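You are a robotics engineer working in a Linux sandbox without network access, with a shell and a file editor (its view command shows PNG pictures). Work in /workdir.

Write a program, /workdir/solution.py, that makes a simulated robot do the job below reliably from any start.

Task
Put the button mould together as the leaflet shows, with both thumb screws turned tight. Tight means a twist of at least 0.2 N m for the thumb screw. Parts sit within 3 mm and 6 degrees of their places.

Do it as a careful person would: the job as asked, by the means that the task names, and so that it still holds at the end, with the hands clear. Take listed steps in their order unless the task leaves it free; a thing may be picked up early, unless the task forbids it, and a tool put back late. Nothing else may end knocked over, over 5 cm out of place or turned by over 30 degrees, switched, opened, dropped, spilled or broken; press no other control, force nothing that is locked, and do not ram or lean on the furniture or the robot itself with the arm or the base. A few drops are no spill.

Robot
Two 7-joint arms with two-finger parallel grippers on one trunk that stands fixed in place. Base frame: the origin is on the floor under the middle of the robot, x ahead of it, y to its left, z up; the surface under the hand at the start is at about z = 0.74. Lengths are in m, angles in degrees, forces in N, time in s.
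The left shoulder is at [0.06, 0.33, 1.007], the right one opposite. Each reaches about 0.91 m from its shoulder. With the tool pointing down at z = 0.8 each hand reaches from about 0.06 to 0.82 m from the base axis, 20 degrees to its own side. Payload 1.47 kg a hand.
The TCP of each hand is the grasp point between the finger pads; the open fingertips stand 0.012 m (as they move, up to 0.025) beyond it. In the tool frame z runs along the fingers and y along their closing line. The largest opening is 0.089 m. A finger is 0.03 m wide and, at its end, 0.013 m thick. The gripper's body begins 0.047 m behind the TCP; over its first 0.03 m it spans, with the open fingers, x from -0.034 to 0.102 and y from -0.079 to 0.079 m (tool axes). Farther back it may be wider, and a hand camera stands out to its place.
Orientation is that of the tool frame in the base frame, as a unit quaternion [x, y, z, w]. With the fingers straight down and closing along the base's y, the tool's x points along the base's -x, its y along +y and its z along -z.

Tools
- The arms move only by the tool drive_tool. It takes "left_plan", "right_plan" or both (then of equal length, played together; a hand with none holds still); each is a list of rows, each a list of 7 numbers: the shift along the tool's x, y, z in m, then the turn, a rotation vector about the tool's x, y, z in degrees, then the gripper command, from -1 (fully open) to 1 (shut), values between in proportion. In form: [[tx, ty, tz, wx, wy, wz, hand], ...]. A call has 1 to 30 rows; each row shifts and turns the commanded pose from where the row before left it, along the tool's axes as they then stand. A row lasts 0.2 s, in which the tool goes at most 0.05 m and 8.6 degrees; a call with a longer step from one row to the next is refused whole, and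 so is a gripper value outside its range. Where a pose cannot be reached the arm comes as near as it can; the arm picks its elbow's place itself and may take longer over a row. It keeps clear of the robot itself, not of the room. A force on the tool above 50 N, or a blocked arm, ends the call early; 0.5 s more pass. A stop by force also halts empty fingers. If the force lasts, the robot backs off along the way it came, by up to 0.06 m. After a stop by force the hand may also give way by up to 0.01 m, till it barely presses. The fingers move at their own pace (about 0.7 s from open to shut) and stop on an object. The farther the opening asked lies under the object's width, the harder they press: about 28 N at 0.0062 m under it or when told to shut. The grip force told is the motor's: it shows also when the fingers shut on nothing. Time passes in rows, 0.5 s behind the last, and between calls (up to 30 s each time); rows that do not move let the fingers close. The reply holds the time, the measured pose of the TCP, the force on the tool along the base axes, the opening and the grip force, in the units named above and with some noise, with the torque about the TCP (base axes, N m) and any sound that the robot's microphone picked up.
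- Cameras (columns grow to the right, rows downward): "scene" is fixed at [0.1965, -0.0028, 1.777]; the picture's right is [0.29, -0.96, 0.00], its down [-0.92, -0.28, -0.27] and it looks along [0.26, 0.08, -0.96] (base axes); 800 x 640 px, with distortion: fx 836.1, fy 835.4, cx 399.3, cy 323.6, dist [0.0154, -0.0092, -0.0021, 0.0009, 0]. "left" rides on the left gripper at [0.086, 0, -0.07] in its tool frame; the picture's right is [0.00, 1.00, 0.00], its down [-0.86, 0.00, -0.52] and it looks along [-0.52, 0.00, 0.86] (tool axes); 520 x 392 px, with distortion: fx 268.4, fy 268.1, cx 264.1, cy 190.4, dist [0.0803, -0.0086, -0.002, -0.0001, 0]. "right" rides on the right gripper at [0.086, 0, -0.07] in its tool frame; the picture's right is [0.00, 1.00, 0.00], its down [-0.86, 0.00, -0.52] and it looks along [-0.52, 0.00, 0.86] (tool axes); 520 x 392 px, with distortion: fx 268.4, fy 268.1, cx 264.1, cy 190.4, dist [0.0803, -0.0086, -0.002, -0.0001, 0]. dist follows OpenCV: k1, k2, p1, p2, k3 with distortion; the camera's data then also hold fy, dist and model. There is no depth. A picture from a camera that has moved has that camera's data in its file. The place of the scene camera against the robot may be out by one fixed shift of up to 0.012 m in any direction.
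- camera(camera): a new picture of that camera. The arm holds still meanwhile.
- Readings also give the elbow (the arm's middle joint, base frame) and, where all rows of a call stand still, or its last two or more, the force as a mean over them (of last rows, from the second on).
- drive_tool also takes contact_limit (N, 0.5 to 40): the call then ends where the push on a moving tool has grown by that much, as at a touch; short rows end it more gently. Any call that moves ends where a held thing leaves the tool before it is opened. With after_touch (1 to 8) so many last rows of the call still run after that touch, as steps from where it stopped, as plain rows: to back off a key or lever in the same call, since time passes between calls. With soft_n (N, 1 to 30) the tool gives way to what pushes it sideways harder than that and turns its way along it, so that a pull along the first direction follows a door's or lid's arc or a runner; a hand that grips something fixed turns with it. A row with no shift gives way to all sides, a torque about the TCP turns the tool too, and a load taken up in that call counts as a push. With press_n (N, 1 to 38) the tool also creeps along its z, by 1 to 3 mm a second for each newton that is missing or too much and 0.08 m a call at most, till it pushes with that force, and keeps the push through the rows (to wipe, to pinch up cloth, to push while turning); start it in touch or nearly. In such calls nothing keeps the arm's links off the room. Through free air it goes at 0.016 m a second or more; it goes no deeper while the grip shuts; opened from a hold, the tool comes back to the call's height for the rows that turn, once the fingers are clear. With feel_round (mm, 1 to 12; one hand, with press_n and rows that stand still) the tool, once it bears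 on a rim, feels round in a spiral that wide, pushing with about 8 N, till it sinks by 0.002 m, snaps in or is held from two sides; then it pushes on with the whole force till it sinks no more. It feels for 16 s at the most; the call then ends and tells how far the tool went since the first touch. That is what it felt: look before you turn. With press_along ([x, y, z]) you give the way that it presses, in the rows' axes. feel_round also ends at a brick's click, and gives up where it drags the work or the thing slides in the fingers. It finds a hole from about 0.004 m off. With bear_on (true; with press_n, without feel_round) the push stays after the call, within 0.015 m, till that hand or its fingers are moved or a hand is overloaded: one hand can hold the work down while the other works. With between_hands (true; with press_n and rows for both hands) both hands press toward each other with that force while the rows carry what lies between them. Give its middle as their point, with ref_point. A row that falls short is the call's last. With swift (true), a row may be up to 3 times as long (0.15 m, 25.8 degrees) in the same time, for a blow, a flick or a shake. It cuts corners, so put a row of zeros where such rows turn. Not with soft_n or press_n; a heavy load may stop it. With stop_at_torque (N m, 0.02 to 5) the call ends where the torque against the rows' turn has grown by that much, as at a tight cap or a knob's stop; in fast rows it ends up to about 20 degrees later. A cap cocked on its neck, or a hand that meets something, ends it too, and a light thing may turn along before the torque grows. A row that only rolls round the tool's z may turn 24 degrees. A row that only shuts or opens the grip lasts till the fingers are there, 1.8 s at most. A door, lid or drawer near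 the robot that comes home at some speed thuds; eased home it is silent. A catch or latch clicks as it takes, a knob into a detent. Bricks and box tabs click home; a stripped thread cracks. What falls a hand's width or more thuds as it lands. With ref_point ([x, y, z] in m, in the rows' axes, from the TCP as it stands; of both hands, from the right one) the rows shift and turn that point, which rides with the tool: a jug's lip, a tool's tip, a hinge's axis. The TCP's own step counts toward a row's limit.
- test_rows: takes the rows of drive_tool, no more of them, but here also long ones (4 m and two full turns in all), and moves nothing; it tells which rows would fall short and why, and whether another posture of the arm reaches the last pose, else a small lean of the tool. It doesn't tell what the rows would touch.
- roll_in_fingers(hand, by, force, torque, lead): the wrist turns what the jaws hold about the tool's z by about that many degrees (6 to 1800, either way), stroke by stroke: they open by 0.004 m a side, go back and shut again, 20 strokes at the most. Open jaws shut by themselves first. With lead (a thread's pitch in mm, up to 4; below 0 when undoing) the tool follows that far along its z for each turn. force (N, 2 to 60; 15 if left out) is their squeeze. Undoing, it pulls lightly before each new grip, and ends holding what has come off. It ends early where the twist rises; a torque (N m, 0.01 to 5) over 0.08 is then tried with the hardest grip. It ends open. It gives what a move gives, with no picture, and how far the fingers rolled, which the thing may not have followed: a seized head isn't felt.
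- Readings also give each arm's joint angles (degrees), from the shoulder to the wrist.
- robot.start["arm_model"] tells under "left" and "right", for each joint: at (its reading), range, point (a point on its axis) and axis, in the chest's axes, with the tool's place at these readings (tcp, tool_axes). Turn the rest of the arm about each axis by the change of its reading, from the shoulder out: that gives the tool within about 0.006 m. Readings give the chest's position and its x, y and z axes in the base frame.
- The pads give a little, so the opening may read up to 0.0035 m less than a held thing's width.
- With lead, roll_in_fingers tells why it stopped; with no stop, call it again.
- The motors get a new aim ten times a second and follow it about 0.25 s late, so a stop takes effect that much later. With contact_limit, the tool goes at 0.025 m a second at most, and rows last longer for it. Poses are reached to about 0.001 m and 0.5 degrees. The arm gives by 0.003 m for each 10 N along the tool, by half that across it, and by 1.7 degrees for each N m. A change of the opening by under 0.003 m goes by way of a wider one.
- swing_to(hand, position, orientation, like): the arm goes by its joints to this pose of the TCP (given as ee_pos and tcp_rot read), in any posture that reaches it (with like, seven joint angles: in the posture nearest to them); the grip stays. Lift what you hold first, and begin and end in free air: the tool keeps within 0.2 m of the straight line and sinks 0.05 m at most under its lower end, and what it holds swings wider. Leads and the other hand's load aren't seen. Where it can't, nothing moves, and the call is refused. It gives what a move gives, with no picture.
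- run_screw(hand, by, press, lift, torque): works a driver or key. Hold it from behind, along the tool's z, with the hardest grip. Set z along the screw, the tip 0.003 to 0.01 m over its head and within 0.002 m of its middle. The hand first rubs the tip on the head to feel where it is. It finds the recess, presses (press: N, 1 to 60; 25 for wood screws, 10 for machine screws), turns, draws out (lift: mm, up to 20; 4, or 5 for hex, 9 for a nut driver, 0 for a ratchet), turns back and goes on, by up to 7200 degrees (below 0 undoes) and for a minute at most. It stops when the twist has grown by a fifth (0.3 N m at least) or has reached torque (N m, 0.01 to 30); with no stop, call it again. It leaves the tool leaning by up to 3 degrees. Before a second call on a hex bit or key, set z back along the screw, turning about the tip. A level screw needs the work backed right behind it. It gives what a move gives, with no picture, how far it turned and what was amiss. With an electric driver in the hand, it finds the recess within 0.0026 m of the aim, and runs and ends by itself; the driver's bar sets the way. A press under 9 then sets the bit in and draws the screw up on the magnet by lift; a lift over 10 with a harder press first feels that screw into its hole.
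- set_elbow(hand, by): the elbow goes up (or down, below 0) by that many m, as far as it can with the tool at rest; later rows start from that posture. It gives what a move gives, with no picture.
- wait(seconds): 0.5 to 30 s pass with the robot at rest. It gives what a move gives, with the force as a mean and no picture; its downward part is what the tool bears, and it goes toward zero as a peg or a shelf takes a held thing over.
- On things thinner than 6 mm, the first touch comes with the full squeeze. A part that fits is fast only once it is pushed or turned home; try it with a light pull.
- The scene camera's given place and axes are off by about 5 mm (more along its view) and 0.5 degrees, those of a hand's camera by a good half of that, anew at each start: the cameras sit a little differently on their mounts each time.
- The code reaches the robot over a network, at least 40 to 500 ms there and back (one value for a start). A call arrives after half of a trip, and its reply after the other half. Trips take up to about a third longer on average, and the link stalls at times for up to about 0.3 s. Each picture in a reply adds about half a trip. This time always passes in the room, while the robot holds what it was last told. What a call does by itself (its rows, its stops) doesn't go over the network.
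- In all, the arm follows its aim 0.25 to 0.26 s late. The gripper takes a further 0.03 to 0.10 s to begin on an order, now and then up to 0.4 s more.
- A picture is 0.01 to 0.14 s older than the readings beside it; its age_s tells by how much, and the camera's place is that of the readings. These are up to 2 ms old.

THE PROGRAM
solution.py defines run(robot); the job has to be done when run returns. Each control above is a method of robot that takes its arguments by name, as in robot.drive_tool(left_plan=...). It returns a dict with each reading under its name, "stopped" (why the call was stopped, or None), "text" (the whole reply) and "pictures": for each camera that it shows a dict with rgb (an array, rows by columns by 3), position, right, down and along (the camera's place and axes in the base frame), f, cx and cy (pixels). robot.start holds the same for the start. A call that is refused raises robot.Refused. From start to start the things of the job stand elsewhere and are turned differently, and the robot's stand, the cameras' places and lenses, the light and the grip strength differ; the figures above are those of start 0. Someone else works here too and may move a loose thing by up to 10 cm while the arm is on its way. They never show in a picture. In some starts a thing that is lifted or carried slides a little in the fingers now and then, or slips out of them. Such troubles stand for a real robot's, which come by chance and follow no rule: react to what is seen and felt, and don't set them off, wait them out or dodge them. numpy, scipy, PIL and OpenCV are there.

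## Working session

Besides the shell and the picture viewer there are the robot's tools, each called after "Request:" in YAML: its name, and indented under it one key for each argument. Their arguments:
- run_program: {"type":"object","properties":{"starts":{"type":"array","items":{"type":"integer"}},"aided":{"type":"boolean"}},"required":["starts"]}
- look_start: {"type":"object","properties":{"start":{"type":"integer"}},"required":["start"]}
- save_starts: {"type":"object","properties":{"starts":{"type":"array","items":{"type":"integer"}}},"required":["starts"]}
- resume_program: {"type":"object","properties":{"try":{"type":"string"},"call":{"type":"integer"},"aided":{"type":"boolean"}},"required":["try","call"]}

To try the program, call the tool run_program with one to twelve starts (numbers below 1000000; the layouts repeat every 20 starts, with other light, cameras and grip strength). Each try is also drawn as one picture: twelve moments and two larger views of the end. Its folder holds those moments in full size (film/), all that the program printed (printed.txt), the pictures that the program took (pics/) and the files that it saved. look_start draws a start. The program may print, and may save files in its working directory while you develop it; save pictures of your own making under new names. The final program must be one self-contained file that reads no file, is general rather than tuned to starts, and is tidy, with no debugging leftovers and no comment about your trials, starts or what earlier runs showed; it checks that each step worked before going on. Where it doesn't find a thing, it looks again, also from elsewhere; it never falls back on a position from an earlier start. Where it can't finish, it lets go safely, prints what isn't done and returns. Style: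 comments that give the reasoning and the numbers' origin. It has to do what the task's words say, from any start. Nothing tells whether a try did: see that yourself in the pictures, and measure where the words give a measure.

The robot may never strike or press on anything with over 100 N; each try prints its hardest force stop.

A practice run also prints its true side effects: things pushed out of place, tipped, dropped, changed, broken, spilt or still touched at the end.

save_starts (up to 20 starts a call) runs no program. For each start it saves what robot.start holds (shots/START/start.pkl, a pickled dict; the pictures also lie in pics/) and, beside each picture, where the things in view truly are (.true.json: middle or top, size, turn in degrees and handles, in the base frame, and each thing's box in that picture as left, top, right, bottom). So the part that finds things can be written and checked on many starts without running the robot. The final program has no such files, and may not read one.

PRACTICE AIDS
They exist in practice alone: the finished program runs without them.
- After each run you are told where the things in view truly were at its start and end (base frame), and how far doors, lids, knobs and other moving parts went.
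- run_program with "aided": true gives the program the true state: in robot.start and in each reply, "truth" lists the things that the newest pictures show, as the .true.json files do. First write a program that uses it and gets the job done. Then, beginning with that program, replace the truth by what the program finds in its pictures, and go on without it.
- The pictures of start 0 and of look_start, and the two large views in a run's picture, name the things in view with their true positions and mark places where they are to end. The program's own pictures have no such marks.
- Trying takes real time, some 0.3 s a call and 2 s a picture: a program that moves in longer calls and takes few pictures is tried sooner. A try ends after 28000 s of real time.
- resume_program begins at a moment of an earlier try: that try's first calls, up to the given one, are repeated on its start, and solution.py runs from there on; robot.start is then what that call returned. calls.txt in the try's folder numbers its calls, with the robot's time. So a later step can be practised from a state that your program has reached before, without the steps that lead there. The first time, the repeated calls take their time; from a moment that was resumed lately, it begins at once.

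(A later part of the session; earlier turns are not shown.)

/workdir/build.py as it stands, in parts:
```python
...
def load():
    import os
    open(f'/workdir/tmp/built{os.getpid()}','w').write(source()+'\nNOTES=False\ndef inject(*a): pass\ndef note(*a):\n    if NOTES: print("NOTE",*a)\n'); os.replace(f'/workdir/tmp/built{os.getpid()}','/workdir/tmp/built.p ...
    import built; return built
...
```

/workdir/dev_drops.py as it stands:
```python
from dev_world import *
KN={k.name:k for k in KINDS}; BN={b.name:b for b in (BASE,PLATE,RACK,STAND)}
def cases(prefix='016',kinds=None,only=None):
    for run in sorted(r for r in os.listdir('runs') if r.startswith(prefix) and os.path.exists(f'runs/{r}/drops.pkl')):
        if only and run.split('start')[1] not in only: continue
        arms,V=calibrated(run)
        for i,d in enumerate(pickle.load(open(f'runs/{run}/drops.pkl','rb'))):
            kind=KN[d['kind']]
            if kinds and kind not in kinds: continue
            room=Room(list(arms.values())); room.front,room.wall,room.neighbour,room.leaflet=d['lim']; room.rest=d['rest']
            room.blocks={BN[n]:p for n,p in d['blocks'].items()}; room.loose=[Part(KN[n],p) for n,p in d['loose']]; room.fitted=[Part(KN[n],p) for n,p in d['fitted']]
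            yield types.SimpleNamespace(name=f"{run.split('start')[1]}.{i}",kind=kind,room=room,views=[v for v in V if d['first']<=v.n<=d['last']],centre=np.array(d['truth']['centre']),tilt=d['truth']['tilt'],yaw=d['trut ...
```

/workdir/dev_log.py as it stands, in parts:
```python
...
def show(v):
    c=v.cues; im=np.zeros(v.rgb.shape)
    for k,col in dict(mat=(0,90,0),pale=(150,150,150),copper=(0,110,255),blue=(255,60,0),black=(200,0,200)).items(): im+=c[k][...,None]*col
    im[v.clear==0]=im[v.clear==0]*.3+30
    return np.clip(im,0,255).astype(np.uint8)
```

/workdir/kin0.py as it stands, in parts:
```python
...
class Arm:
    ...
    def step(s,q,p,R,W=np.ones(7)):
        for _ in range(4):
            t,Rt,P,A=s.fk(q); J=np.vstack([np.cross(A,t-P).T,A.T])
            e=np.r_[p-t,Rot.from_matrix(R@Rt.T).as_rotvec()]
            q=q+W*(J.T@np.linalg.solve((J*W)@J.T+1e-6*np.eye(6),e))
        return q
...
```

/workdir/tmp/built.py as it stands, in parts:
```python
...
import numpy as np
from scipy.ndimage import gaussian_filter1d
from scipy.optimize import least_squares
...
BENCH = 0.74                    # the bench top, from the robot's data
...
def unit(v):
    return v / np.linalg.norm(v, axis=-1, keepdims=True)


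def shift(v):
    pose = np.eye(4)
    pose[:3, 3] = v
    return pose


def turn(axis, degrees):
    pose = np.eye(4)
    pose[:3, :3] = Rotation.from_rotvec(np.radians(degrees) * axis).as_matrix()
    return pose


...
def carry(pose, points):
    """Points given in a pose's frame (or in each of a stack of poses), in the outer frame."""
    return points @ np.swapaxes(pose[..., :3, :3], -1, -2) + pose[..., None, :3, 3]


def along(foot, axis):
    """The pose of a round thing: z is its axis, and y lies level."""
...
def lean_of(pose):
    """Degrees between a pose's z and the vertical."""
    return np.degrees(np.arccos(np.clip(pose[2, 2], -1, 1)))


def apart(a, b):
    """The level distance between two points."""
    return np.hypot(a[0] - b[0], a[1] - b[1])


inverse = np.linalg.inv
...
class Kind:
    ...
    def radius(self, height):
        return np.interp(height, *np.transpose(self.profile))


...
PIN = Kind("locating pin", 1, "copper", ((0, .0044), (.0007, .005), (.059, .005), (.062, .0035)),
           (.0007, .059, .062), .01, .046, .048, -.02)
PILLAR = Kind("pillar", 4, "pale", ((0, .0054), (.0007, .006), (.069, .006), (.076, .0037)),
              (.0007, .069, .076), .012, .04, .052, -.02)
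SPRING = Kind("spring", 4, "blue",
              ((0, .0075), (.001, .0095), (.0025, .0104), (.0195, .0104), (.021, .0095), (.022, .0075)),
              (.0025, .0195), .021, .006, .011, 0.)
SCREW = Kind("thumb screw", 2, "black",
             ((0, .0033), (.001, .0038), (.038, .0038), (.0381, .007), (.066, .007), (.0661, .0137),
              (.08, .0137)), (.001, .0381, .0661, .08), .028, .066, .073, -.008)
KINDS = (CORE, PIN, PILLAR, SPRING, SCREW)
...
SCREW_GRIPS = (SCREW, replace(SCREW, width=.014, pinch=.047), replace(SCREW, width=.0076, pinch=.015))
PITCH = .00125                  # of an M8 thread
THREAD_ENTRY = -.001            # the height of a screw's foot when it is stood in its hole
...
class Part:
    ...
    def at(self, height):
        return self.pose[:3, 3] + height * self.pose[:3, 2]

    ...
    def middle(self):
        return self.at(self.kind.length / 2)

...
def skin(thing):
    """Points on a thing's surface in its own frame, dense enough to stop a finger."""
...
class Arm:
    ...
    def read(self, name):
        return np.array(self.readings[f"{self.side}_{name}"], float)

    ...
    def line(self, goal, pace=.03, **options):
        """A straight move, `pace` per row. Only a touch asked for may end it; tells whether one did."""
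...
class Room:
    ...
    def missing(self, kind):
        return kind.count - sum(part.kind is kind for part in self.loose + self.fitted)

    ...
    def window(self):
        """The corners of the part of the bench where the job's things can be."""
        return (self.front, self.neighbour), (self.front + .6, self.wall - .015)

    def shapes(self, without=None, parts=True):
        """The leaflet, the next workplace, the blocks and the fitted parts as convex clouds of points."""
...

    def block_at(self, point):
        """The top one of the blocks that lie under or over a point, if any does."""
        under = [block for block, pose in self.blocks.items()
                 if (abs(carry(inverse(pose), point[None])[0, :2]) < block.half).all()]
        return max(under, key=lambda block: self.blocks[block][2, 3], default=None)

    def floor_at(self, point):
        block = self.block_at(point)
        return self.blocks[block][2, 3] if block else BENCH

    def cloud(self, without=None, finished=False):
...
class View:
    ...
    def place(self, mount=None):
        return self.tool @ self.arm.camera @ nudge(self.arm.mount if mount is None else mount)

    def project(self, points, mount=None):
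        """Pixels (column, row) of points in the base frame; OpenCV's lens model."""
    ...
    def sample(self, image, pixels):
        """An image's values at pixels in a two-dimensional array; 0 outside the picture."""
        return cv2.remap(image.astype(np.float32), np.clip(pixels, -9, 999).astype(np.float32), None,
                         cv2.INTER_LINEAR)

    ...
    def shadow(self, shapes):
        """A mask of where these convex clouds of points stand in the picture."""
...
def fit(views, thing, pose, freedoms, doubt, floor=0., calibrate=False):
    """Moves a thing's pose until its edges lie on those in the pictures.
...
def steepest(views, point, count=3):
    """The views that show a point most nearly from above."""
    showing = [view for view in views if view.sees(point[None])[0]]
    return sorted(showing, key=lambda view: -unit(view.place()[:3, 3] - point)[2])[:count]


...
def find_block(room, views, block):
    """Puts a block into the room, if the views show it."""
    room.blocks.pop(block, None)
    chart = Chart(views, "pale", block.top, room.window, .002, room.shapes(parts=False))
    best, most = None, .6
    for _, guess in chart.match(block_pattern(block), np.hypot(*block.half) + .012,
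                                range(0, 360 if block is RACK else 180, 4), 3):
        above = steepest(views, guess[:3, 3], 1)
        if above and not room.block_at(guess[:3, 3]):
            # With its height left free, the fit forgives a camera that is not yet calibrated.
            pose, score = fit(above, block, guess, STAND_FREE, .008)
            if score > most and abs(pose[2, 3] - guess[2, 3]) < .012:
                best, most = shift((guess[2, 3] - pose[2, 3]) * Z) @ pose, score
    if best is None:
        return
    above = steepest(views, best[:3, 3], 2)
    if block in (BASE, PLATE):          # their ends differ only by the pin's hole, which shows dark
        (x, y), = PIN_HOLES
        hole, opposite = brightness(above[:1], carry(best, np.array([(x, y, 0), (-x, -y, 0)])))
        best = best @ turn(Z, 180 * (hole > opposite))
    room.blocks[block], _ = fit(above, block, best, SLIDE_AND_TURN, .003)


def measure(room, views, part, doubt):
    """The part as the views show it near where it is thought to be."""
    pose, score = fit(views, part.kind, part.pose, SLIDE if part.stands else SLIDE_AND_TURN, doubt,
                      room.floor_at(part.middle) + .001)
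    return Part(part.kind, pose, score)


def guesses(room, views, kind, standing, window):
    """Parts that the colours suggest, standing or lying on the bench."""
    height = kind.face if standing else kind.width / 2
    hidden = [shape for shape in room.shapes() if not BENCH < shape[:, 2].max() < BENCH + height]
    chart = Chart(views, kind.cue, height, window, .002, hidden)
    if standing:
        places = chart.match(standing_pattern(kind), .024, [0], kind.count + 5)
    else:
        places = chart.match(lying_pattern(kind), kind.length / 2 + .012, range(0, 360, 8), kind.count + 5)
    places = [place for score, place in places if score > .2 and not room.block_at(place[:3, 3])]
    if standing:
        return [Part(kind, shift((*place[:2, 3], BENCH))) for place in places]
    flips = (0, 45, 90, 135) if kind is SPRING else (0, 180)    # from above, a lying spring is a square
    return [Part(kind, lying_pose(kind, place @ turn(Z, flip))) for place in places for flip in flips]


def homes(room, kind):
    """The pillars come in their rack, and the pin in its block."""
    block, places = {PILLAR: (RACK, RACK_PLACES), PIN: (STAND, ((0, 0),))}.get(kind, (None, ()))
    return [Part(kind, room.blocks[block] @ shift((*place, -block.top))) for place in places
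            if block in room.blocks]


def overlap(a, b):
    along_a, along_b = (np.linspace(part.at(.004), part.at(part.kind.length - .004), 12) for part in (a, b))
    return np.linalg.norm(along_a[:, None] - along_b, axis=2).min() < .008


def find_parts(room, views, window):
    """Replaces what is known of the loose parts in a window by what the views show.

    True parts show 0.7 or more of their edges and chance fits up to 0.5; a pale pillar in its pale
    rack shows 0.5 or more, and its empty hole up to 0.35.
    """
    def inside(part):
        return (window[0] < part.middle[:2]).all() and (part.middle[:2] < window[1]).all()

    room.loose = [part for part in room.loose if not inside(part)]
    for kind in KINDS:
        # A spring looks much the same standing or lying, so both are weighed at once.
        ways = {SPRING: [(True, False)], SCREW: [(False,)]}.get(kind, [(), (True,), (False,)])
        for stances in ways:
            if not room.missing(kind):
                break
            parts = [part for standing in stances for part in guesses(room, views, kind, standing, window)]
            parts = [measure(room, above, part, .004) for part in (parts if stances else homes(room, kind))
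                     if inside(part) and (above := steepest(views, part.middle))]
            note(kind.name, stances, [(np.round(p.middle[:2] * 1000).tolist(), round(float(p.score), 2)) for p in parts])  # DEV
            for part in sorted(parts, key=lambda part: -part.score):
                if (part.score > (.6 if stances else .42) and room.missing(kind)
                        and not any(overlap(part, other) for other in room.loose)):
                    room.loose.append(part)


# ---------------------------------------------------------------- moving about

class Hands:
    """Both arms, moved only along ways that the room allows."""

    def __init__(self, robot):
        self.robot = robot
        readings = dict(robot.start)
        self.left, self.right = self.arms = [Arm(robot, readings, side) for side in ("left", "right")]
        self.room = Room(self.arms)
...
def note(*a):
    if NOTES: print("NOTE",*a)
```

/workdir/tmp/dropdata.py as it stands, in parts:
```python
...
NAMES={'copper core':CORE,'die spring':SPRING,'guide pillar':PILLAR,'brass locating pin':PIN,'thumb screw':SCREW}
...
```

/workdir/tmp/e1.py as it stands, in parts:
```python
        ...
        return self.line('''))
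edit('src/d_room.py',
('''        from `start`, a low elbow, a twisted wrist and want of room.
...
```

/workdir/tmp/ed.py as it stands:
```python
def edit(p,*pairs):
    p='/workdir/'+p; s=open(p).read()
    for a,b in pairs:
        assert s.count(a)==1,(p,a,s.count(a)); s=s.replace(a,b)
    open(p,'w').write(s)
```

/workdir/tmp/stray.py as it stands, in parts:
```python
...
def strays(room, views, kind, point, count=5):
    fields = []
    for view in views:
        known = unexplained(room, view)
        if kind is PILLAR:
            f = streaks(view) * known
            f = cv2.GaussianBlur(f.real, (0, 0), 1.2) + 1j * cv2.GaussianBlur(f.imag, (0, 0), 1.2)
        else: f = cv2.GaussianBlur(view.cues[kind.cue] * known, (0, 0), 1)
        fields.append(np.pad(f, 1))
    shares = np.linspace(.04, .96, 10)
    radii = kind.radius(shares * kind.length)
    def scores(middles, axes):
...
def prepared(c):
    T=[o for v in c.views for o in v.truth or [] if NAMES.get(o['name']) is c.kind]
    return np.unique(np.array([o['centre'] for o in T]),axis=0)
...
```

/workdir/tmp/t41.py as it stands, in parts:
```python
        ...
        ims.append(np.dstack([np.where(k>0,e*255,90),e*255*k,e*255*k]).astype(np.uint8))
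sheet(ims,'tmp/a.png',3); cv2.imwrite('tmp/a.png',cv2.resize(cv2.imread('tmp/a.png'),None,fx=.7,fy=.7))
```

```bash
cd /workdir; sed -i 's/        known = unexplained(room, view)/        known = unexplained(room, view) if kind is PILLAR else view.clear > view.shadow([carry(part.pose, skin(part.kind)) for part in room.loose + room.fitted])/' tmp/stray.py; cat > tmp/t42.py <<'E'
import sys; sys.path.insert(0,'/workdir/tmp')
from stray import *
out=[]
def refine(V,kind,m,a):
    pose,score=fit(V,kind,along(m-kind.length/2*a,a),np.eye(6),.004,BENCH)
    return Part(kind,along(pose[:3,3],pose[:3,2]),score)
for c in cases(kinds=(PILLAR,PIN),only=sys.argv[2:]):
    if apart(c.centre,c.origin[:3,3])<.005 or len(c.views)<4: continue
    c.room.loose=[p for p in c.room.loose if (p.stands and np.linalg.norm(p.middle-c.centre)>.01) or p.kind is not c.kind]
    T=prepared(c); V=c.views[1:]
    for it in range(4):
        F=strays(c.room,V,c.kind,c.centre,3)
        R=[[refine(V,c.kind,m,k*a) for k in (1,-1)] for s,m,a in F]
        print(c.name,c.kind.name[-3:],c.tilt,' | '.join(f"{s:.2f} "+' '.join(f"{p.score:.2f}/{np.linalg.norm(T-p.middle,axis=1).min()*1000:.0f}{'*' if np.linalg.norm(p.middle-c.centre)<.01 else ''}/{lean_of(p.pose):.0f}" for p in r) for (s,m,w),r in zip(F,R)),flush=True)
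        k=np.argmax([f[0]+max(p.score for p in r) for f,r in zip(F,R)]); best=max(R[k],key=lambda p:p.score)
        if np.linalg.norm(T-best.middle,axis=1).min()>.008: break
        c.room.loose.append(best)
        if np.linalg.norm(best.middle-c.centre)<.01: out.append((c.name,[p.pose for p in R[k]],[p.score for p in R[k]]))
pickle.dump(out,open(sys.argv[1],'wb'))
E
python3 tmp/t42.py tmp/f0.pkl 0 3 4 5 7 8 > tmp/o0.txt 2>&1 & python3 tmp/t42.py tmp/f1.pkl 10 13 15 16 18 > tmp/o1.txt 2>&1; wait; cat tmp/o0.txt tmp/o1.txt | cut -c1-130
```

```text
0.4 lar 90 0.47 0.76/0*/90 0.72/0*/88 | 0.42 0.53/13/109 0.47/13/68 | 0.41 0.55/25/134 0.50/24/44
0.4 lar 90 0.31 0.32/47/160 0.27/40/19 | 0.28 0.39/46/158 0.37/46/23 | 0.27 0.31/65/18 0.26/63/161
0.5 lar 0 0.44 0.67/1/92 0.68/2/85 | 0.43 0.81/7*/180 0.87/1*/0 | 0.39 0.50/26/130 0.47/24/46
0.5 lar 0 0.44 0.68/1/92 0.68/2/85 | 0.38 0.41/24/119 0.38/24/56 | 0.37 0.42/28/73 0.40/31/95
0.5 lar 0 0.27 0.39/96/90 0.41/95/90 | 0.26 0.29/102/66 0.22/102/105 | 0.25 0.23/81/84 0.24/81/94
3.1 lar 0 0.41 0.91/6*/180 0.90/1*/0 | 0.29 0.47/57/134 0.35/55/48 | 0.29 0.36/5*/49 0.35/5*/134
3.1 lar 0 0.29 0.36/55/132 0.30/56/47 | 0.28 0.25/43/14 0.24/45/165 | 0.26 0.38/88/90 0.41/89/89
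3.4 lar 90 0.69 0.60/2*/88 0.64/2*/93 | 0.57 0.45/7*/108 0.47/6*/70 | 0.53 0.59/7*/80 0.60/7*/100
3.4 lar 90 0.30 0.29/61/70 0.34/61/107 | 0.29 0.40/61/90 0.41/61/90 | 0.28 0.38/80/130 0.41/81/50
4.3 lar 0 0.35 0.83/1*/0 0.84/6*/180 | 0.31 0.29/85/131 0.29/87/50 | 0.29 0.48/61/50 0.48/59/131
4.3 lar 0 0.30 0.46/59/50 0.30/59/132 | 0.30 0.45/89/132 0.43/88/48 | 0.28 0.34/66/91 0.31/67/88
4.4 lar 90 0.63 0.78/1*/91 0.71/2*/87 | 0.54 0.46/16/59 0.57/17/118 | 0.51 0.42/22/28 0.51/26/149
4.4 lar 90 0.27 0.30/77/3 0.28/74/179 | 0.27 0.35/53/155 0.39/55/25 | 0.26 0.27/48/18 0.26/47/159
4.6 lar 113 0.57 0.84/0*/113 0.72/1*/67 | 0.51 0.53/4*/94 0.52/6*/87 | 0.50 0.57/9*/128 0.50/7*/48
4.6 lar 113 0.37 0.65/32/53 0.58/32/126 | 0.33 0.61/39/136 0.57/39/43 | 0.33 0.52/31/135 0.56/24/43
5.1 pin 14 0.77 0.67/5*/3 0.61/5*/177 | 0.56 0.88/0*/14 0.91/2*/166 | 0.47 0.33/61/29 0.32/59/145
5.1 pin 14 0.47 0.50/47/145 0.41/50/33 | 0.47 0.27/58/27 0.38/57/155 | 0.46 0.43/43/168 0.33/42/14
5.3 lar 0 0.30 0.60/4*/176 0.64/2*/3 | 0.29 0.35/64/171 0.31/65/9 | 0.29 0.31/58/44 0.44/58/135
5.3 lar 0 0.32 0.36/57/44 0.27/59/136 | 0.29 0.19/62/171 0.18/63/10 | 0.26 0.40/65/29 0.30/67/150
7.5 lar 0 0.35 0.70/1*/0 0.62/7*/180 | 0.34 0.28/55/44 0.31/57/136 | 0.31 0.28/67/28 0.31/70/151
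7.5 lar 0 0.34 0.28/56/44 0.32/58/136 | 0.31 0.33/63/29 0.29/70/151 | 0.29 0.38/49/149 0.34/47/31
8.0 pin 90 0.99 0.92/1*/90 0.92/1*/89 | 0.78 0.69/4*/101 0.69/3*/80 | 0.73 0.91/1*/89 0.66/4*/78
8.0 pin 90 0.47 0.43/64/29 0.48/65/151 | 0.45 0.54/68/22 0.52/69/159 | 0.44 0.50/118/129 0.34/117/50
8.1 lar 90 0.62 0.62/3*/87 0.56/1*/90 | 0.53 0.53/6*/98 0.52/4*/79 | 0.51 0.56/5*/113 0.72/1*/90
8.1 lar 90 0.28 0.41/61/50 0.45/58/131 | 0.26 0.35/72/8 0.35/71/172 | 0.25 0.43/57/154 0.42/59/27
8.2 lar 90 0.69 0.68/6*/89 0.74/6*/90 | 0.59 0.61/3*/100 0.63/2*/80 | 0.52 0.54/3*/104 0.52/3*/75
8.2 lar 90 0.37 0.79/6/90 0.79/5/86 | 0.34 0.68/6/98 0.68/7/79 | 0.33 0.43/30/135 0.42/31/45
8.2 lar 90 0.29 0.43/69/86 0.48/70/89 | 0.28 0.41/64/23 0.36/64/157 | 0.28 0.33/71/27 0.29/73/152
8.3 lar 114 0.61 0.74/4/90 0.72/5/89 | 0.61 0.53/1*/115 0.56/2*/60 | 0.56 0.52/15/101 0.42/16/76
8.3 lar 114 0.61 0.60/1*/117 0.57/2*/60 | 0.52 0.46/5*/135 0.48/5*/45 | 0.47 0.40/4*/95 0.46/4*/71
8.3 lar 114 0.32 0.31/29/164 0.20/33/17 | 0.29 0.32/46/153 0.29/47/27 | 0.27 0.38/23/96 0.34/21/79
8.4 lar 116 0.60 0.69/1/114 0.65/1/64 | 0.57 0.51/10/133 0.45/11/46 | 0.53 0.77/1*/62 0.87/1*/118
8.4 lar 116 0.60 0.58/2/118 0.56/2/61 | 0.50 0.80/5/89 0.82/5/90 | 0.46 0.71/7/104 0.51/13/66
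8.4 lar 116 0.60 0.65/1/116 0.66/1/64 | 0.51 0.41/9/40 0.49/16/134 | 0.46 0.36/4/83 0.38/1/99
8.4 lar 116 0.31 0.40/63/148 0.37/62/32 | 0.29 0.37/29/40 0.36/26/140 | 0.28 0.28/71/13 0.41/66/169
10.1 lar 90 0.67 0.52/4*/85 0.59/5*/93 | 0.57 0.55/2*/84 0.52/3*/104 | 0.56 0.42/13/111 0.38/11/65
10.1 lar 90 0.35 0.43/53/50 0.45/54/130 | 0.33 0.45/85/136 0.31/86/44 | 0.33 0.27/51/4 0.43/49/176
10.3 lar 65 0.56 0.52/1*/117 0.69/1*/65 | 0.49 0.49/12/134 0.45/12/45 | 0.43 0.49/5*/108 0.49/4*/69
10.3 lar 65 0.35 0.42/53/138 0.40/42/45 | 0.35 0.61/22/117 0.55/29/62 | 0.33 0.40/59/28 0.46/58/148
10.4 lar 90 0.69 0.60/3*/90 0.56/3*/88 | 0.61 0.50/14/111 0.44/9*/70 | 0.60 0.41/25/51 0.46/24/128
10.4 lar 90 0.55 0.65/2/115 0.72/0/65 | 0.52 0.54/11/106 0.54/11/73 | 0.42 0.40/36/130 0.50/39/47
10.4 lar 90 0.52 0.60/22/110 0.58/11/76 | 0.44 0.38/34/49 0.40/31/129 | 0.40 0.55/57/149 0.49/50/31
13.1 lar 90 0.66 0.62/6*/91 0.59/1*/86 | 0.55 0.46/8*/111 0.39/10/71 | 0.52 0.50/11/111 0.47/7*/70
13.1 lar 90 0.31 0.30/39/21 0.25/37/159 | 0.29 0.26/60/136 0.28/61/44 | 0.29 0.23/53/166 0.25/53/13
13.2 lar 90 0.70 0.62/1*/91 0.53/1*/86 | 0.62 0.38/6*/105 0.30/8*/73 | 0.58 0.48/2/86 0.53/4/96
13.2 lar 90 0.58 0.59/1/88 0.67/1/90 | 0.52 0.42/13/118 0.32/13/62 | 0.46 0.37/11/112 0.35/10/72
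13.2 lar 90 0.37 0.38/52/43 0.31/53/136 | 0.33 0.34/27/159 0.35/31/20 | 0.30 0.32/35/141 0.35/35/38
13.3 lar 0 0.61 0.48/6/83 0.48/6/96 | 0.58 0.41/3/85 0.44/4/96 | 0.53 0.38/13/120 0.34/14/58
13.3 lar 0 0.58 0.51/4/90 0.45/3/96 | 0.52 0.39/11/114 0.34/12/66 | 0.45 0.34/15/116 0.35/16/62
13.3 lar 0 0.36 0.55/7*/11 0.53/8*/167 | 0.33 0.26/62/4 0.40/58/178 | 0.31 0.35/41/149 0.28/45/28
13.3 lar 0 0.33 0.28/31/142 0.39/32/38 | 0.33 0.26/62/4 0.43/58/179 | 0.31 0.35/41/148 0.28/45/28
15.2 pin 139 0.85 0.91/2*/139 0.86/1*/41 | 0.62 0.85/1*/41 0.90/2*/139 | 0.56 0.39/16/160 0.62/14/22
15.2 pin 139 0.48 0.31/37/147 0.32/37/35 | 0.46 0.38/72/173 0.34/72/8 | 0.46 0.44/44/151 0.42/45/28
15.3 lar 90 0.84 0.72/1*/90 0.71/1*/89 | 0.69 0.46/5*/107 0.48/6*/73 | 0.69 0.67/9*/110 0.71/9*/70
15.3 lar 90 0.28 0.38/36/143 0.32/37/38 | 0.27 0.37/42/23 0.39/43/157 | 0.26 0.32/68/32 0.33/66/148
15.4 lar 90 0.80 0.60/4/93 0.65/4/85 | 0.67 0.54/5/106 0.53/4/74 | 0.63 0.48/13/65 0.52/9/114
15.4 lar 90 0.61 0.73/4*/95 0.54/2*/91 | 0.55 0.52/18/117 0.56/16/61 | 0.48 0.39/21/116 0.39/19/67
15.4 lar 90 0.31 0.37/51/30 0.34/51/149 | 0.30 0.20/95/2 0.32/90/173 | 0.29 0.30/55/156 0.30/50/25
15.6 lar 0 0.69 0.49/3/90 0.56/4/88 | 0.54 0.34/15/113 0.34/10/74 | 0.51 0.30/13/106 0.35/13/72
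15.6 lar 0 0.51 0.47/6/85 0.47/7/92 | 0.45 0.50/6/109 0.48/4/76 | 0.43 0.52/9/118 0.36/14/63
15.6 lar 0 0.34 0.77/0*/0 0.72/4*/179 | 0.29 0.32/77/133 0.31/81/47 | 0.29 0.35/39/156 0.39/40/25
15.6 lar 0 0.29 0.36/42/24 0.35/41/156 | 0.29 0.15/61/4 0.29/59/177 | 0.28 0.27/61/22 0.21/60/158
16.0 pin 124 0.90 0.82/1*/125 0.82/0*/55 | 0.67 0.43/12/144 0.49/12/34 | 0.54 0.47/2*/67 0.48/3*/111
16.0 pin 124 0.48 0.39/69/137 0.33/72/47 | 0.47 0.31/70/157 0.28/71/25 | 0.46 0.42/42/164 0.42/42/16
16.1 lar 113 0.61 0.74/0*/112 0.63/1*/66 | 0.48 0.47/6*/133 0.36/6*/47 | 0.45 0.58/4*/102 0.59/5*/79
16.1 lar 113 0.37 0.40/26/164 0.35/32/17 | 0.36 0.36/49/136 0.31/48/44 | 0.36 0.49/52/132 0.45/51/48
16.2 lar 0 0.48 0.59/4/108 0.56/5/72 | 0.39 0.72/1*/0 0.70/3*/179 | 0.38 0.54/10/128 0.53/9/54
16.2 lar 0 0.49 0.63/1/112 0.60/1/65 | 0.37 0.55/8/103 0.42/10/80 | 0.33 0.52/24/79 0.50/25/100
16.2 lar 0 0.31 0.31/94/90 0.36/95/90 | 0.29 0.40/70/159 0.38/71/21 | 0.29 0.36/60/173 0.35/60/6
18.2 lar 90 0.61 0.61/6*/89 0.65/6*/95 | 0.50 0.50/9*/109 0.45/7*/68 | 0.48 0.37/12/67 0.43/12/108
18.2 lar 90 0.37 0.37/59/137 0.32/57/44 | 0.31 0.39/45/29 0.38/44/151 | 0.29 0.27/55/15 0.30/53/166
18.4 lar 0 0.59 0.62/6/92 0.67/4/85 | 0.46 0.48/6/106 0.43/9/71 | 0.46 0.51/8/107 0.52/7/70
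18.4 lar 0 0.31 0.33/15/14 0.36/16/163 | 0.30 0.83/4*/179 0.84/1*/0 | 0.30 0.31/42/147 0.28/40/33
18.4 lar 0 0.35 0.36/56/46 0.42/56/134 | 0.30 0.35/47/175 0.33/47/5 | 0.29 0.37/42/149 0.38/43/31
```

```bash
cd /workdir; cat > tmp/t43.py <<'E'
import sys; sys.path.insert(0,'/workdir/tmp')
from stray import *
F={n:(p,s) for f in('tmp/f0.pkl','tmp/f1.pkl') for n,p,s in pickle.load(open(f,'rb'))}
H=np.arange(-.012,.088,.00025)
def strip(v,pose,angles):
    eye=carry(inverse(pose),v.place()[None,:3,3])[0]; a=np.arctan2(eye[1],eye[0])+np.radians(angles)
    pts=.006*np.column_stack([np.cos(a),np.sin(a),0*a])[:,None]+H[:,None]*Z
    return v.sample(v.rgb,v.project(carry(pose,pts)))
rows=[]; store=[]
for c in cases(kinds=(PILLAR,)):
    if c.name not in F: continue
    poses,sc=F[c.name]; pose=poses[int(np.argmax(sc))]
    row=np.hstack([strip(v,pose,np.linspace(-70,70,30)) for v in c.views[1:4]]).astype(np.uint8)[...,::-1].copy()
    cv2.putText(row,c.name,(2,12),0,.45,(0,255,255),1)
    for k in range(3):
        for h in (0,.076): cv2.line(row,(k*400+int((h+.012)*4000),0),(k*400+int((h+.012)*4000),4),(0,0,255),1)
    rows.append(np.vstack([row,0*row[:3]]))
cv2.imwrite('tmp/a.png',np.vstack(rows))
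E
python3 tmp/t43.py
```

```text
(no output)
```

View /workdir/tmp/a.png

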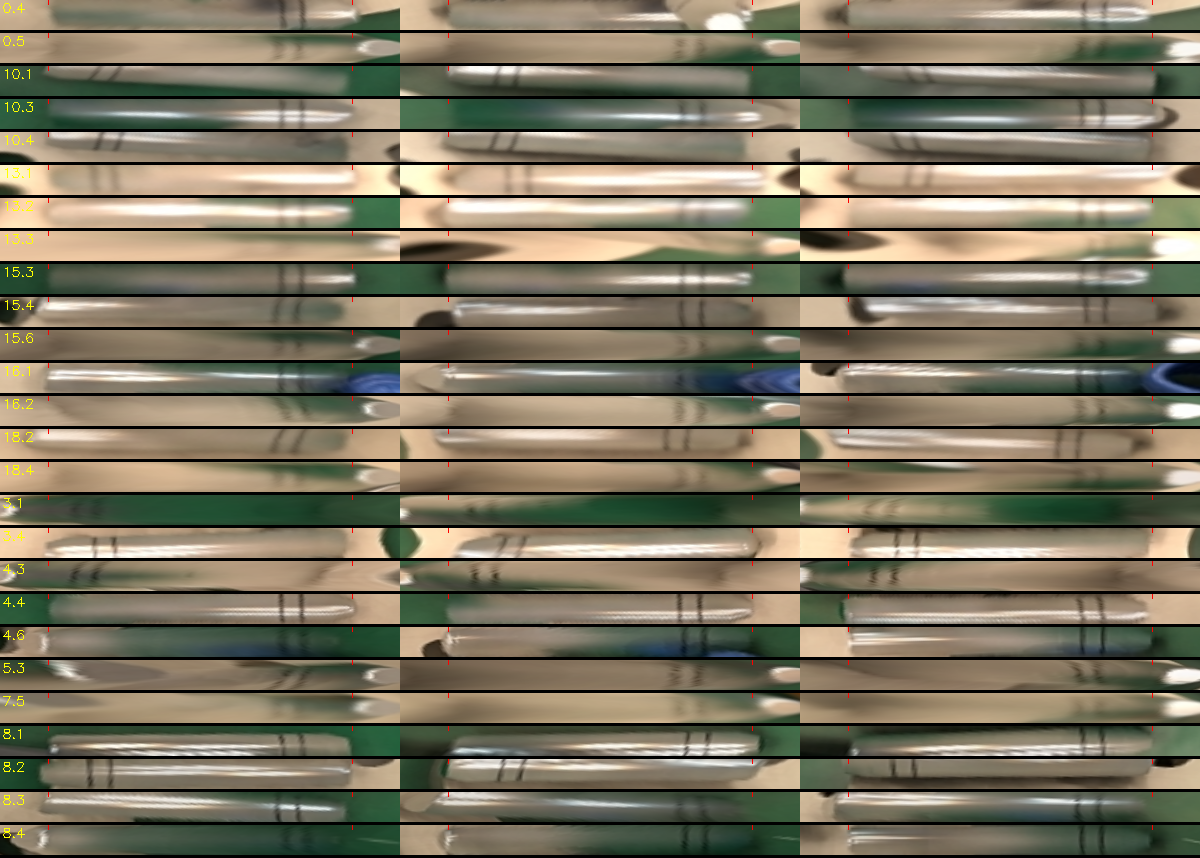

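```bash
cd /workdir; cp -r src tmp/src_before_strays; git -C /workdir status >/dev/null 2>&1 || true; mv src/h_hands.py src/i_hands.py; mv src/j_job.py src/k_job.py; mv src/i_survey.py src/j_survey.py
python3 - <<'E'
s=open('/workdir/src/g_find.py').read()
a=s.index('def overlap(a, b):')
open('/workdir/src/g_find.py','w').write(s[:a].rstrip('\n')+'\n')
open('/workdir/src/h_stray.py','w').write('''

def overlap(a, b):
    along_a, along_b = (np.linspace(part.at(.004), part.at(part.kind.length - .004), 12) for part in (a, b))
    return np.linalg.norm(along_a[:, None] - along_b, axis=2).min() < .008


def find_parts(room, views, window, close=False):
    """Replaces what is known of the loose parts in a window by what the views show.

    True parts show 0.7 or more of their edges and chance fits up to 0.5; a pale pillar in its pale
    rack shows 0.5 or more, and its empty hole up to 0.35.
    """
    def inside(part):
        return (window[0] < part.middle[:2]).all() and (part.middle[:2] < window[1]).all()

    room.loose = [part for part in room.loose if not inside(part)]
    for kind in KINDS:
        # A spring looks much the same standing or lying, so both are weighed at once. A slim part
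        # often leans on something, which the search for strays allows for.
        ways = {SPRING: [(True, False)], SCREW: [(False,)]}.get(kind, [(), (True,), (False,)])
        for stances in ways[:1] if close and kind in (PIN, PILLAR) else ways:
            if not room.missing(kind):
                break
            parts = [part for standing in stances for part in guesses(room, views, kind, standing, window)]
            parts = [measure(room, above, part, .004) for part in (parts if stances else homes(room, kind))
                     if inside(part) and (above := steepest(views, part.middle))]
            note(kind.name, stances, [(np.round(p.middle[:2] * 1000).tolist(), round(float(p.score), 2)) for p in parts])  # DEV
            for part in sorted(parts, key=lambda part: -part.score):
                if (part.score > (.6 if stances else .42) and room.missing(kind)
                        and not any(overlap(part, other) for other in room.loose)):
                    room.loose.append(part)
        while close and room.missing(kind) and (part := find_stray(room, views, kind, np.mean(window, 0))):
            room.loose.append(part)


# ---------------------------------------------------------------- finding a stray
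# A part that slips may end on top of a block or leaning on one, in any direction.

def clearance(room, kind, middles, axes, samples=12):
    """For each of many poses, how high a part's underside is over the bench and the blocks."""
    heights = np.linspace(.001, kind.length, samples)
    under = unit(axes * axes[:, 2:] - Z + 1e-9)
    points = (middles[:, None] + (heights - kind.length / 2)[:, None] * axes[:, None]
              + kind.radius(heights)[:, None] * under[:, None])
    return (points[..., 2] - room.floor_at(points)).min(1)


def settled(room, part):
    """The part in the lowest pose near by in which it rests on the bench or the blocks, if there is one.

    That tells its height and slope better than pictures taken from above.
    """
    axes = np.array([(part.pose @ turn(Y, pitch))[:3, 2] for pitch in np.arange(-8, 8.1, .25)])
    if part.stands:
        axes = np.array([np.sign(part.pose[2, 2]) * Z])
    gaps = clearance(room, part.kind, np.tile(part.middle, (len(axes), 1)), axes, 80)
    best = gaps.argmax()
    if abs(gaps[best]) > .004 or (abs(axes[best] @ part.pose[:3, 2]) < np.cos(np.radians(7.5))):
        return part
    return Part(part.kind, along(part.middle - gaps[best] * Z - part.kind.length / 2 * axes[best], axes[best]))


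def traces(room, view, kind):
    """An image of what hints at a part of this kind, blank where a known thing is.

    For most kinds that is their colour. A pillar mirrors whatever is round it, but its flanks and
    its reflections all run along it: its image holds the direction of the edges, as complex numbers
    with the angle doubled.
    """
    free = view.clear > view.shadow([carry(part.pose, skin(part.kind)) for part in room.loose + room.fitted])
    if kind is not PILLAR:
        return gaussian_filter(view.cues[kind.cue] * free, 1)
    (x0, y0), (x1, y1) = room.window
    mat = np.array([*product(np.linspace(x0 + .012, x1, 30), np.linspace(y0, y1, 30), [BENCH])])
    mat = view.shadow([mat[carry(inverse(view.place()), mat)[:, 2] > .03]])
    faces = view.shadow([carry(pose, np.array([*product((-1, 1), (-1, 1), [0])]) * (*block.half, 0))
                         for block, pose in room.blocks.items()])
    plain = binary_erosion(mat > view.shadow(room.shapes(parts=False))) | binary_erosion(faces)
    logs = np.log(view.rgb + 6)
    slopes = (cv2.Sobel(logs, -1, 1, 0) + 1j * cv2.Sobel(logs, -1, 0, 1)) / 8
    edges = (slopes ** 2).mean(2) / ((abs(slopes) ** 2).mean(2) + .02 ** 2)     # smudges stay under 0.02
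    return gaussian_filter(edges * binary_erosion(plain & free, np.ones((5, 5))), 1.2)


def likeness(view, image, kind, middles, axes):
    """For each of many poses, how well a part there explains a view's traces."""
    shares = np.linspace(.04, .96, 10)
    radii = kind.radius(shares * kind.length)
    foot, top = (view.project(middles + k * kind.length * axes) @ (1, 1j) for k in (-.5, .5))
    normals = 1j * np.exp(1j * np.angle(top - foot))
    scale = view.lens["f"] / carry(inverse(view.place()), middles)[:, 2]
    image = np.pad(image, 1)

    def beside(offsets):
        pixels = foot[:, None] + shares * (top - foot)[:, None] + (normals * scale)[:, None] * offsets + 1.5 + 1.5j
        return image[pixels.imag.clip(0, len(image) - 1).astype(int),
                     pixels.real.clip(0, len(image[0]) - 1).astype(int)].mean(1)

    if kind is PILLAR:      # both flanks must show
        return np.sqrt(np.prod([(beside(side * radii) / normals ** 2).real.clip(0) for side in (-1, 1)], 0))
    return np.mean([beside(.6 * side * radii) - beside(side * (radii + .003)) for side in (-1, 1)], 0)


def by_its_grooves(views, part):
    """A pillar turned and slid so that its two grooves lie on dark rings in the pictures."""
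    heights = np.arange(-.012, PILLAR.length + .012, .00025)
    found = []
    for pose in (part.pose, along(part.at(PILLAR.length), -part.pose[:3, 2])):
        darkness = 0
        for view in views:
            eye = carry(inverse(pose), view.place()[None, :3, 3])[0]
            facing = np.array([carry(turn(Z, angle), unit(eye * (1, 1, 0))[None]) for angle in range(-40, 41, 10)])
            lines = view.sample(view.rgb[..., 1], view.project(carry(pose, .006 * facing + heights[:, None] * Z)))
            darkness += gaussian_filter1d(np.log(lines + 6).mean(0), 3, order=2)
        slides = np.arange(-.009, .009, .00025)
        both = np.min([np.interp(groove + slides, heights, darkness) for groove in GROOVES], 0)
        found.append((both.max(), pose @ shift(slides[both.argmax()] * Z)))
    note("grooves", [round(1000 * float(f[0]), 1) for f in found])  # DEV
    return Part(PILLAR, max(found, key=lambda pair: pair[0])[1])


def find_stray(room, views, kind, spot):
    """The part that the views show best within 0.12 of a spot, or None.

    Poses are drawn at random and let down on what is under them; the best are improved step by step.
    """
    images, dice = [traces(room, view, kind) for view in views], np.random.default_rng(0)

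    def scores(middles, axes):
        return np.mean([likeness(view, image, kind, middles, axes) for view, image in zip(views, images)], 0)

    # A pose is found from about 4 mm and 6 degrees off, so this many draws hit each a few times.
    count = 200000
    middles = np.append(spot, BENCH) + dice.uniform(-.12, .12, (count, 3)) * (1, 1, 0)
    axes = dice.normal(size=(count, 3))
    axes[:, 2] *= dice.choice((0, .7, 50), count, p=(.35, .55, .1))     # lying, leaning, standing
    axes = unit(axes)
    middles[:, 2] -= clearance(room, kind, middles, axes)
    best = np.argsort(-scores(middles, axes))[:400]
    middles, axes = middles[best], axes[best]
    for spread in (.004, .003, .003, .002, .002, .001, .001, .0005):
        slide, swivel = dice.normal(0, spread, (2, 30, *middles.shape)) * (np.arange(30) > 0)[:, None, None]
        middles, axes = (middles + slide).reshape(-1, 3), unit(axes + 20 * swivel).reshape(-1, 3)
        afloat = (abs(clearance(room, kind, middles, axes)) - .001).clip(0, .02)
        worth = (scores(middles, axes) - 10 * afloat).reshape(30, -1)
        best = worth.argmax(0) * len(best) + np.arange(len(best))
        middles, axes, worth = middles[best], axes[best], worth.max(0)
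    found = []
    for _ in range(4):
        best = worth.argmax()
        parts = [Part(kind, along(middles[best] - kind.length / 2 * axis, axis)) for axis in (axes[best], -axes[best])]
        if kind is PILLAR:
            parts = [settled(room, by_its_grooves(views, settled(room, parts[0])))]
            parts = [measure(room, views, part, .002) for part in parts]
        else:
            parts = [Part(kind, *fit(views, kind, part.pose, np.eye(6), .004, BENCH)) for part in parts]
        found += [(worth[best] + part.score, worth[best], part) for part in parts]
        worth[(np.linalg.norm(middles - middles[best], axis=1) < .03) & (abs(axes @ axes[best]) > .95)] = -9
    note("stray", kind.name, [(round(float(w), 2), round(float(p.score), 2), np.round(p.middle * 1000).tolist(), round(lean_of(p.pose))) for _, w, p in found])  # DEV
    total, _, part = max(found, key=lambda triple: triple[0])
    return part if total > .92 else None
''')
E
cat > tmp/e2.py <<'E'
import sys; sys.path.insert(0,'/workdir/tmp')
from ed import edit
edit('src/a_base.py',('from scipy.ndimage import gaussian_filter1d','from scipy.ndimage import binary_erosion, gaussian_filter, gaussian_filter1d'))
edit('src/b_things.py',('PITCH = .00125 ','GROOVES = (.0585, .0635)        # the heights of the two dark rings near a pillar\'s top\nPITCH = .00125 '))
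edit('src/d_room.py',('''    def block_at(self, point):
        """The top one of the blocks that lie under or over a point, if any does."""
        under = [block for block, pose in self.blocks.items()
                 if (abs(carry(inverse(pose), point[None])[0, :2]) < block.half).all()]
        return max(under, key=lambda block: self.blocks[block][2, 3], default=None)

    def floor_at(self, point):
        block = self.block_at(point)
        return self.blocks[block][2, 3] if block else BENCH
''','''    def floor_at(self, points):
        """The height of the top block at each point, or else of the bench."""
        floor = np.full(points.shape[:-1], BENCH)
        for block, pose in self.blocks.items():
            over = (abs((points - pose[:3, 3]) @ pose[:3, :2]) < block.half).all(-1)
            floor = np.maximum(floor, over * pose[2, 3])
        return floor
'''))
edit('src/g_find.py',('if above and not room.block_at(guess[:3, 3]):','if above and room.floor_at(guess[:3, 3]) == BENCH:'),
 ('if score > .2 and not room.block_at(place[:3, 3])]','if score > .2 and room.floor_at(place[:3, 3]) == BENCH]'),
 ('''                      room.floor_at(part.middle) + .001)''','''                      room.floor_at(np.array([part.at(0), part.at(part.kind.length)])).min() + .001)'''))
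E
python3 tmp/e2.py; grep -n "block_at" src/* tmp/dropdata.py | cut -c1-80
cat > tmp/t44.py <<'E'
import sys; sys.path.insert(0,'/workdir')
from dev_drops import *
import built, time
N=[]; built.note=lambda *a: N.append(a)
def prepared(c):
    T=[o for v in c.views for o in v.truth or [] if NAMES.get(o['name']) is c.kind]
    return np.array([o['centre'] for o in T]),[o['tilt'] for o in T]
out=[]
for c in cases(only=sys.argv[2:]):
    if (apart(c.centre,c.origin[:3,3])<.005 and c.tilt<5) or len(c.views)<4: continue
    c.room.loose=[p for p in c.room.loose if (p.stands and np.linalg.norm(p.middle-c.centre)>.01) or p.kind is not c.kind]
    T,tilts=prepared(c); V=c.views[1:]; line=f'{c.name} {c.kind.name[-3:]} {c.tilt}:'
    for it in range(5):
        N.clear(); p=find_stray(c.room,V,c.kind,c.centre[:2]+(.02,-.02))
        w,s,m,l=max(N[-1][2],key=lambda r:r[0]+r[1]); d=np.linalg.norm(T-np.array(m)/1000,axis=1); k=d.argmin()
        g=[n[1] for n in N if n[0]=='grooves']; g=g[N[-1][2].index((w,s,m,l))] if g else ''
        line+=f" [{'' if p else 'no '}{w}+{s} d{d[k]*1000:.0f}{'*' if np.linalg.norm(T[k]-c.centre)<.003 else ''} {l}/{tilts[k]} {g}]"
        if not p: break
        c.room.loose.append(p)
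        if np.linalg.norm(p.middle-c.centre)<.01: out.append((c.name,[p.pose],[p.score]))
    print(line,flush=True)
pickle.dump(out,open(sys.argv[1],'wb'))
E
python3 tmp/t44.py tmp/f0.pkl 0 3 4 5 7 8 > tmp/o0.txt 2>&1 & python3 tmp/t44.py tmp/f1.pkl 10 13 15 16 18 > tmp/o1.txt 2>&1; wait; cat tmp/o0.txt tmp/o1.txt | cut -c1-200
```

```text
tmp/dropdata.py:42:        print('  at',np.round(c*1000),'tilt',o['tilt'],'moved
0.4 lar 90: [0.47+0.75 d0* 90/90 [28.5, -0.7]] [no 0.32+0.33 d40* 20/90 [-0.8, -0.6]]
0.5 lar 0: [0.41+0.83 d0* 1/0 [11.1, -0.9]] [0.43+0.72 d1 90/90 [27.7, -0.2]] [no 0.28+0.33 d67* 173/0 [-0.7, 1.1]]
3.1 lar 0: [0.42+0.87 d0* 0/0 [-0.7, 10.9]] [no 0.28+0.3 d61 40/0 [4.3, 0.7]]
3.4 lar 90: [0.69+0.78 d0* 90/90 [33.4, -0.5]] [no 0.33+0.31 d79 47/0 [-0.1, 1.5]]
4.3 lar 0: [0.33+0.85 d1* 0/0 [6.7, 1.0]] [no 0.3+0.28 d83* 131/0 [0.7, -0.7]]
4.4 lar 90: [0.63+0.74 d1* 90/90 [45.0, -0.6]] [no 0.29+0.37 d50 37/0 [-0.1, 2.7]]
4.6 lar 113: [0.57+0.84 d1* 113/113 [44.0, -0.7]] [0.39+0.58 d29 50/90 [-0.2, -0.4]] [no 0.31+0.46 d18 49/0 [0.5, 0.1]]
5.0 ore 90: [0.83+0.88 d1* 90/90 ] [no 0.41+0.15 d105* 160/90 ]
5.1 pin 14: [0.82+0.88 d0* 14/14 ] [0.46+0.48 d64* 175/14 ] [0.48+0.45 d68* 175/14 ] [0.45+0.58 d26* 152/14 ] [no 0.47+0.43 d37* 159/14 ]
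5.3 lar 0: [no 0.29+0.51 d3* 7/0 [-0.5, 1.2]]
5.6 ing 0: [0.96+0.82 d1 102/90 ] [0.8+0.94 d1* 1/0 ] [no 0.24+0.41 d6 33/0 ]
7.0 ore 90: [0.9+0.79 d1* 91/90 ] [no 0.45+0.34 d59 152/0 ]
7.5 lar 0: [0.35+0.63 d0* 2/0 [3.3, -0.4]] [no 0.34+0.29 d55 135/0 [-1.0, -0.3]]
8.0 pin 90: [0.99+0.92 d1* 90/90 ] [0.48+0.6 d68* 150/90 ] [no 0.43+0.46 d125* 45/90 ]
8.1 lar 90: [0.62+0.66 d3* 90/90 [0.4, 42.4]] [no 0.26+0.34 d66* 153/90 [1.0, -0.1]]
8.2 lar 90: [0.7+0.57 d3* 90/90 [45.9, 0.6]] [0.38+0.65 d4 90/90 [1.0, 18.3]] [no 0.29+0.34 d58 41/0 [8.3, 4.3]]
8.3 lar 114: [0.62+0.63 d0 90/90 [36.9, -0.1]] [0.61+0.65 d1* 114/114 [35.5, 0.1]] [no 0.31+0.34 d24* 159/114 [2.3, 0.4]]
8.4 lar 116: [0.57+0.83 d1* 116/116 [42.5, -0.3]] [0.5+0.84 d5 90/90 [21.4, 0.9]] [0.6+0.7 d1 113/114 [30.1, -0.7]] [no 0.29+0.32 d42 29/114 [-0.1, 0.5]]
10.1 lar 90: [0.68+0.45 d3* 90/90 [10.2, -0.7]] [no 0.33+0.26 d51 180/0 [-0.7, 0.5]]
10.3 lar 65: [0.57+0.68 d1* 66/65 [-0.5, 21.5]] [no 0.34+0.46 d53 151/90 [-0.6, -0.3]]
10.4 lar 90: [0.7+0.63 d3* 90/90 [0.9, 14.6]] [0.57+0.65 d1 67/66 [-0.2, 22.7]] [0.52+0.41 d34 115/90 [-0.4, -0.4]] [no 0.37+0.32 d54* 30/90 [-0.6, -0.4]]
13.1 lar 90: [0.66+0.51 d1* 90/90 [-0.6, 16.6]] [no 0.32+0.32 d44* 149/90 [0.2, 2.1]]
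13.2 lar 90: [0.7+0.62 d1* 91/90 [11.0, -0.7]] [0.58+0.64 d1 90/90 [-0.8, 20.7]] [no 0.36+0.36 d52 136/0 [-0.3, 0.7]]
13.3 lar 0: [0.57+0.56 d0 90/90 [-0.7, 18.0]] [0.61+0.37 d1 100/90 [7.0, -0.3]] [0.36+0.63 d1* 2/0 [2.9, -0.4]] [no 0.3+0.4 d28 27/90 [-0.8, -0.7]]
13.6 ing 0: [0.98+0.91 d2* 178/0 ] [0.06+0.92 d1* 178/0 ] [0.03+0.93 d1* 2/0 ] [no 0.04+0.51 d2* 143/0 ]
15.2 pin 139: [0.85+0.89 d1* 139/139 ] [no 0.47+0.44 d45* 151/139 ]
15.3 lar 90: [0.84+0.69 d1* 90/90 [22.6, -0.6]] [no 0.29+0.33 d42 132/0 [0.3, 1.7]]
15.4 lar 90: [0.8+0.54 d0 90/90 [26.0, -0.5]] [0.61+0.52 d1* 90/90 [-0.1, 27.5]] [no 0.31+0.35 d84* 141/90 [-0.3, 0.1]]
15.6 lar 0: [0.68+0.51 d1 90/90 [7.7, -0.3]] [0.51+0.48 d3 90/90 [14.7, -0.3]] [no 0.32+0.44 d7* 20/0 [0.0, 1.0]]
16.0 pin 124: [0.89+0.83 d1* 125/124 ] [0.47+0.49 d69* 37/124 ] [0.48+0.46 d77* 177/124 ] [0.46+0.47 d32* 27/124 ] [no 0.46+0.38 d24* 156/124 ]
16.1 lar 113: [0.61+0.75 d0* 112/113 [15.5, -0.2]] [no 0.37+0.33 d23* 163/113 [-0.6, 1.4]]
16.2 lar 0: [0.38+0.74 d1* 1/0 [15.7, -0.6]] [0.49+0.59 d2 113/113 [5.6, 2.9]] [no 0.29+0.32 d47* 30/0 [-0.5, 1.1]]
18.2 lar 90: [0.61+0.54 d2* 90/90 [-0.3, 26.0]] [no 0.31+0.34 d39* 28/90 [6.2, 6.0]]
18.4 lar 0: [0.6+0.72 d0 90/90 [-0.5, 29.7]] [no 0.36+0.37 d56 135/0 [-0.9, 0.1]]
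```

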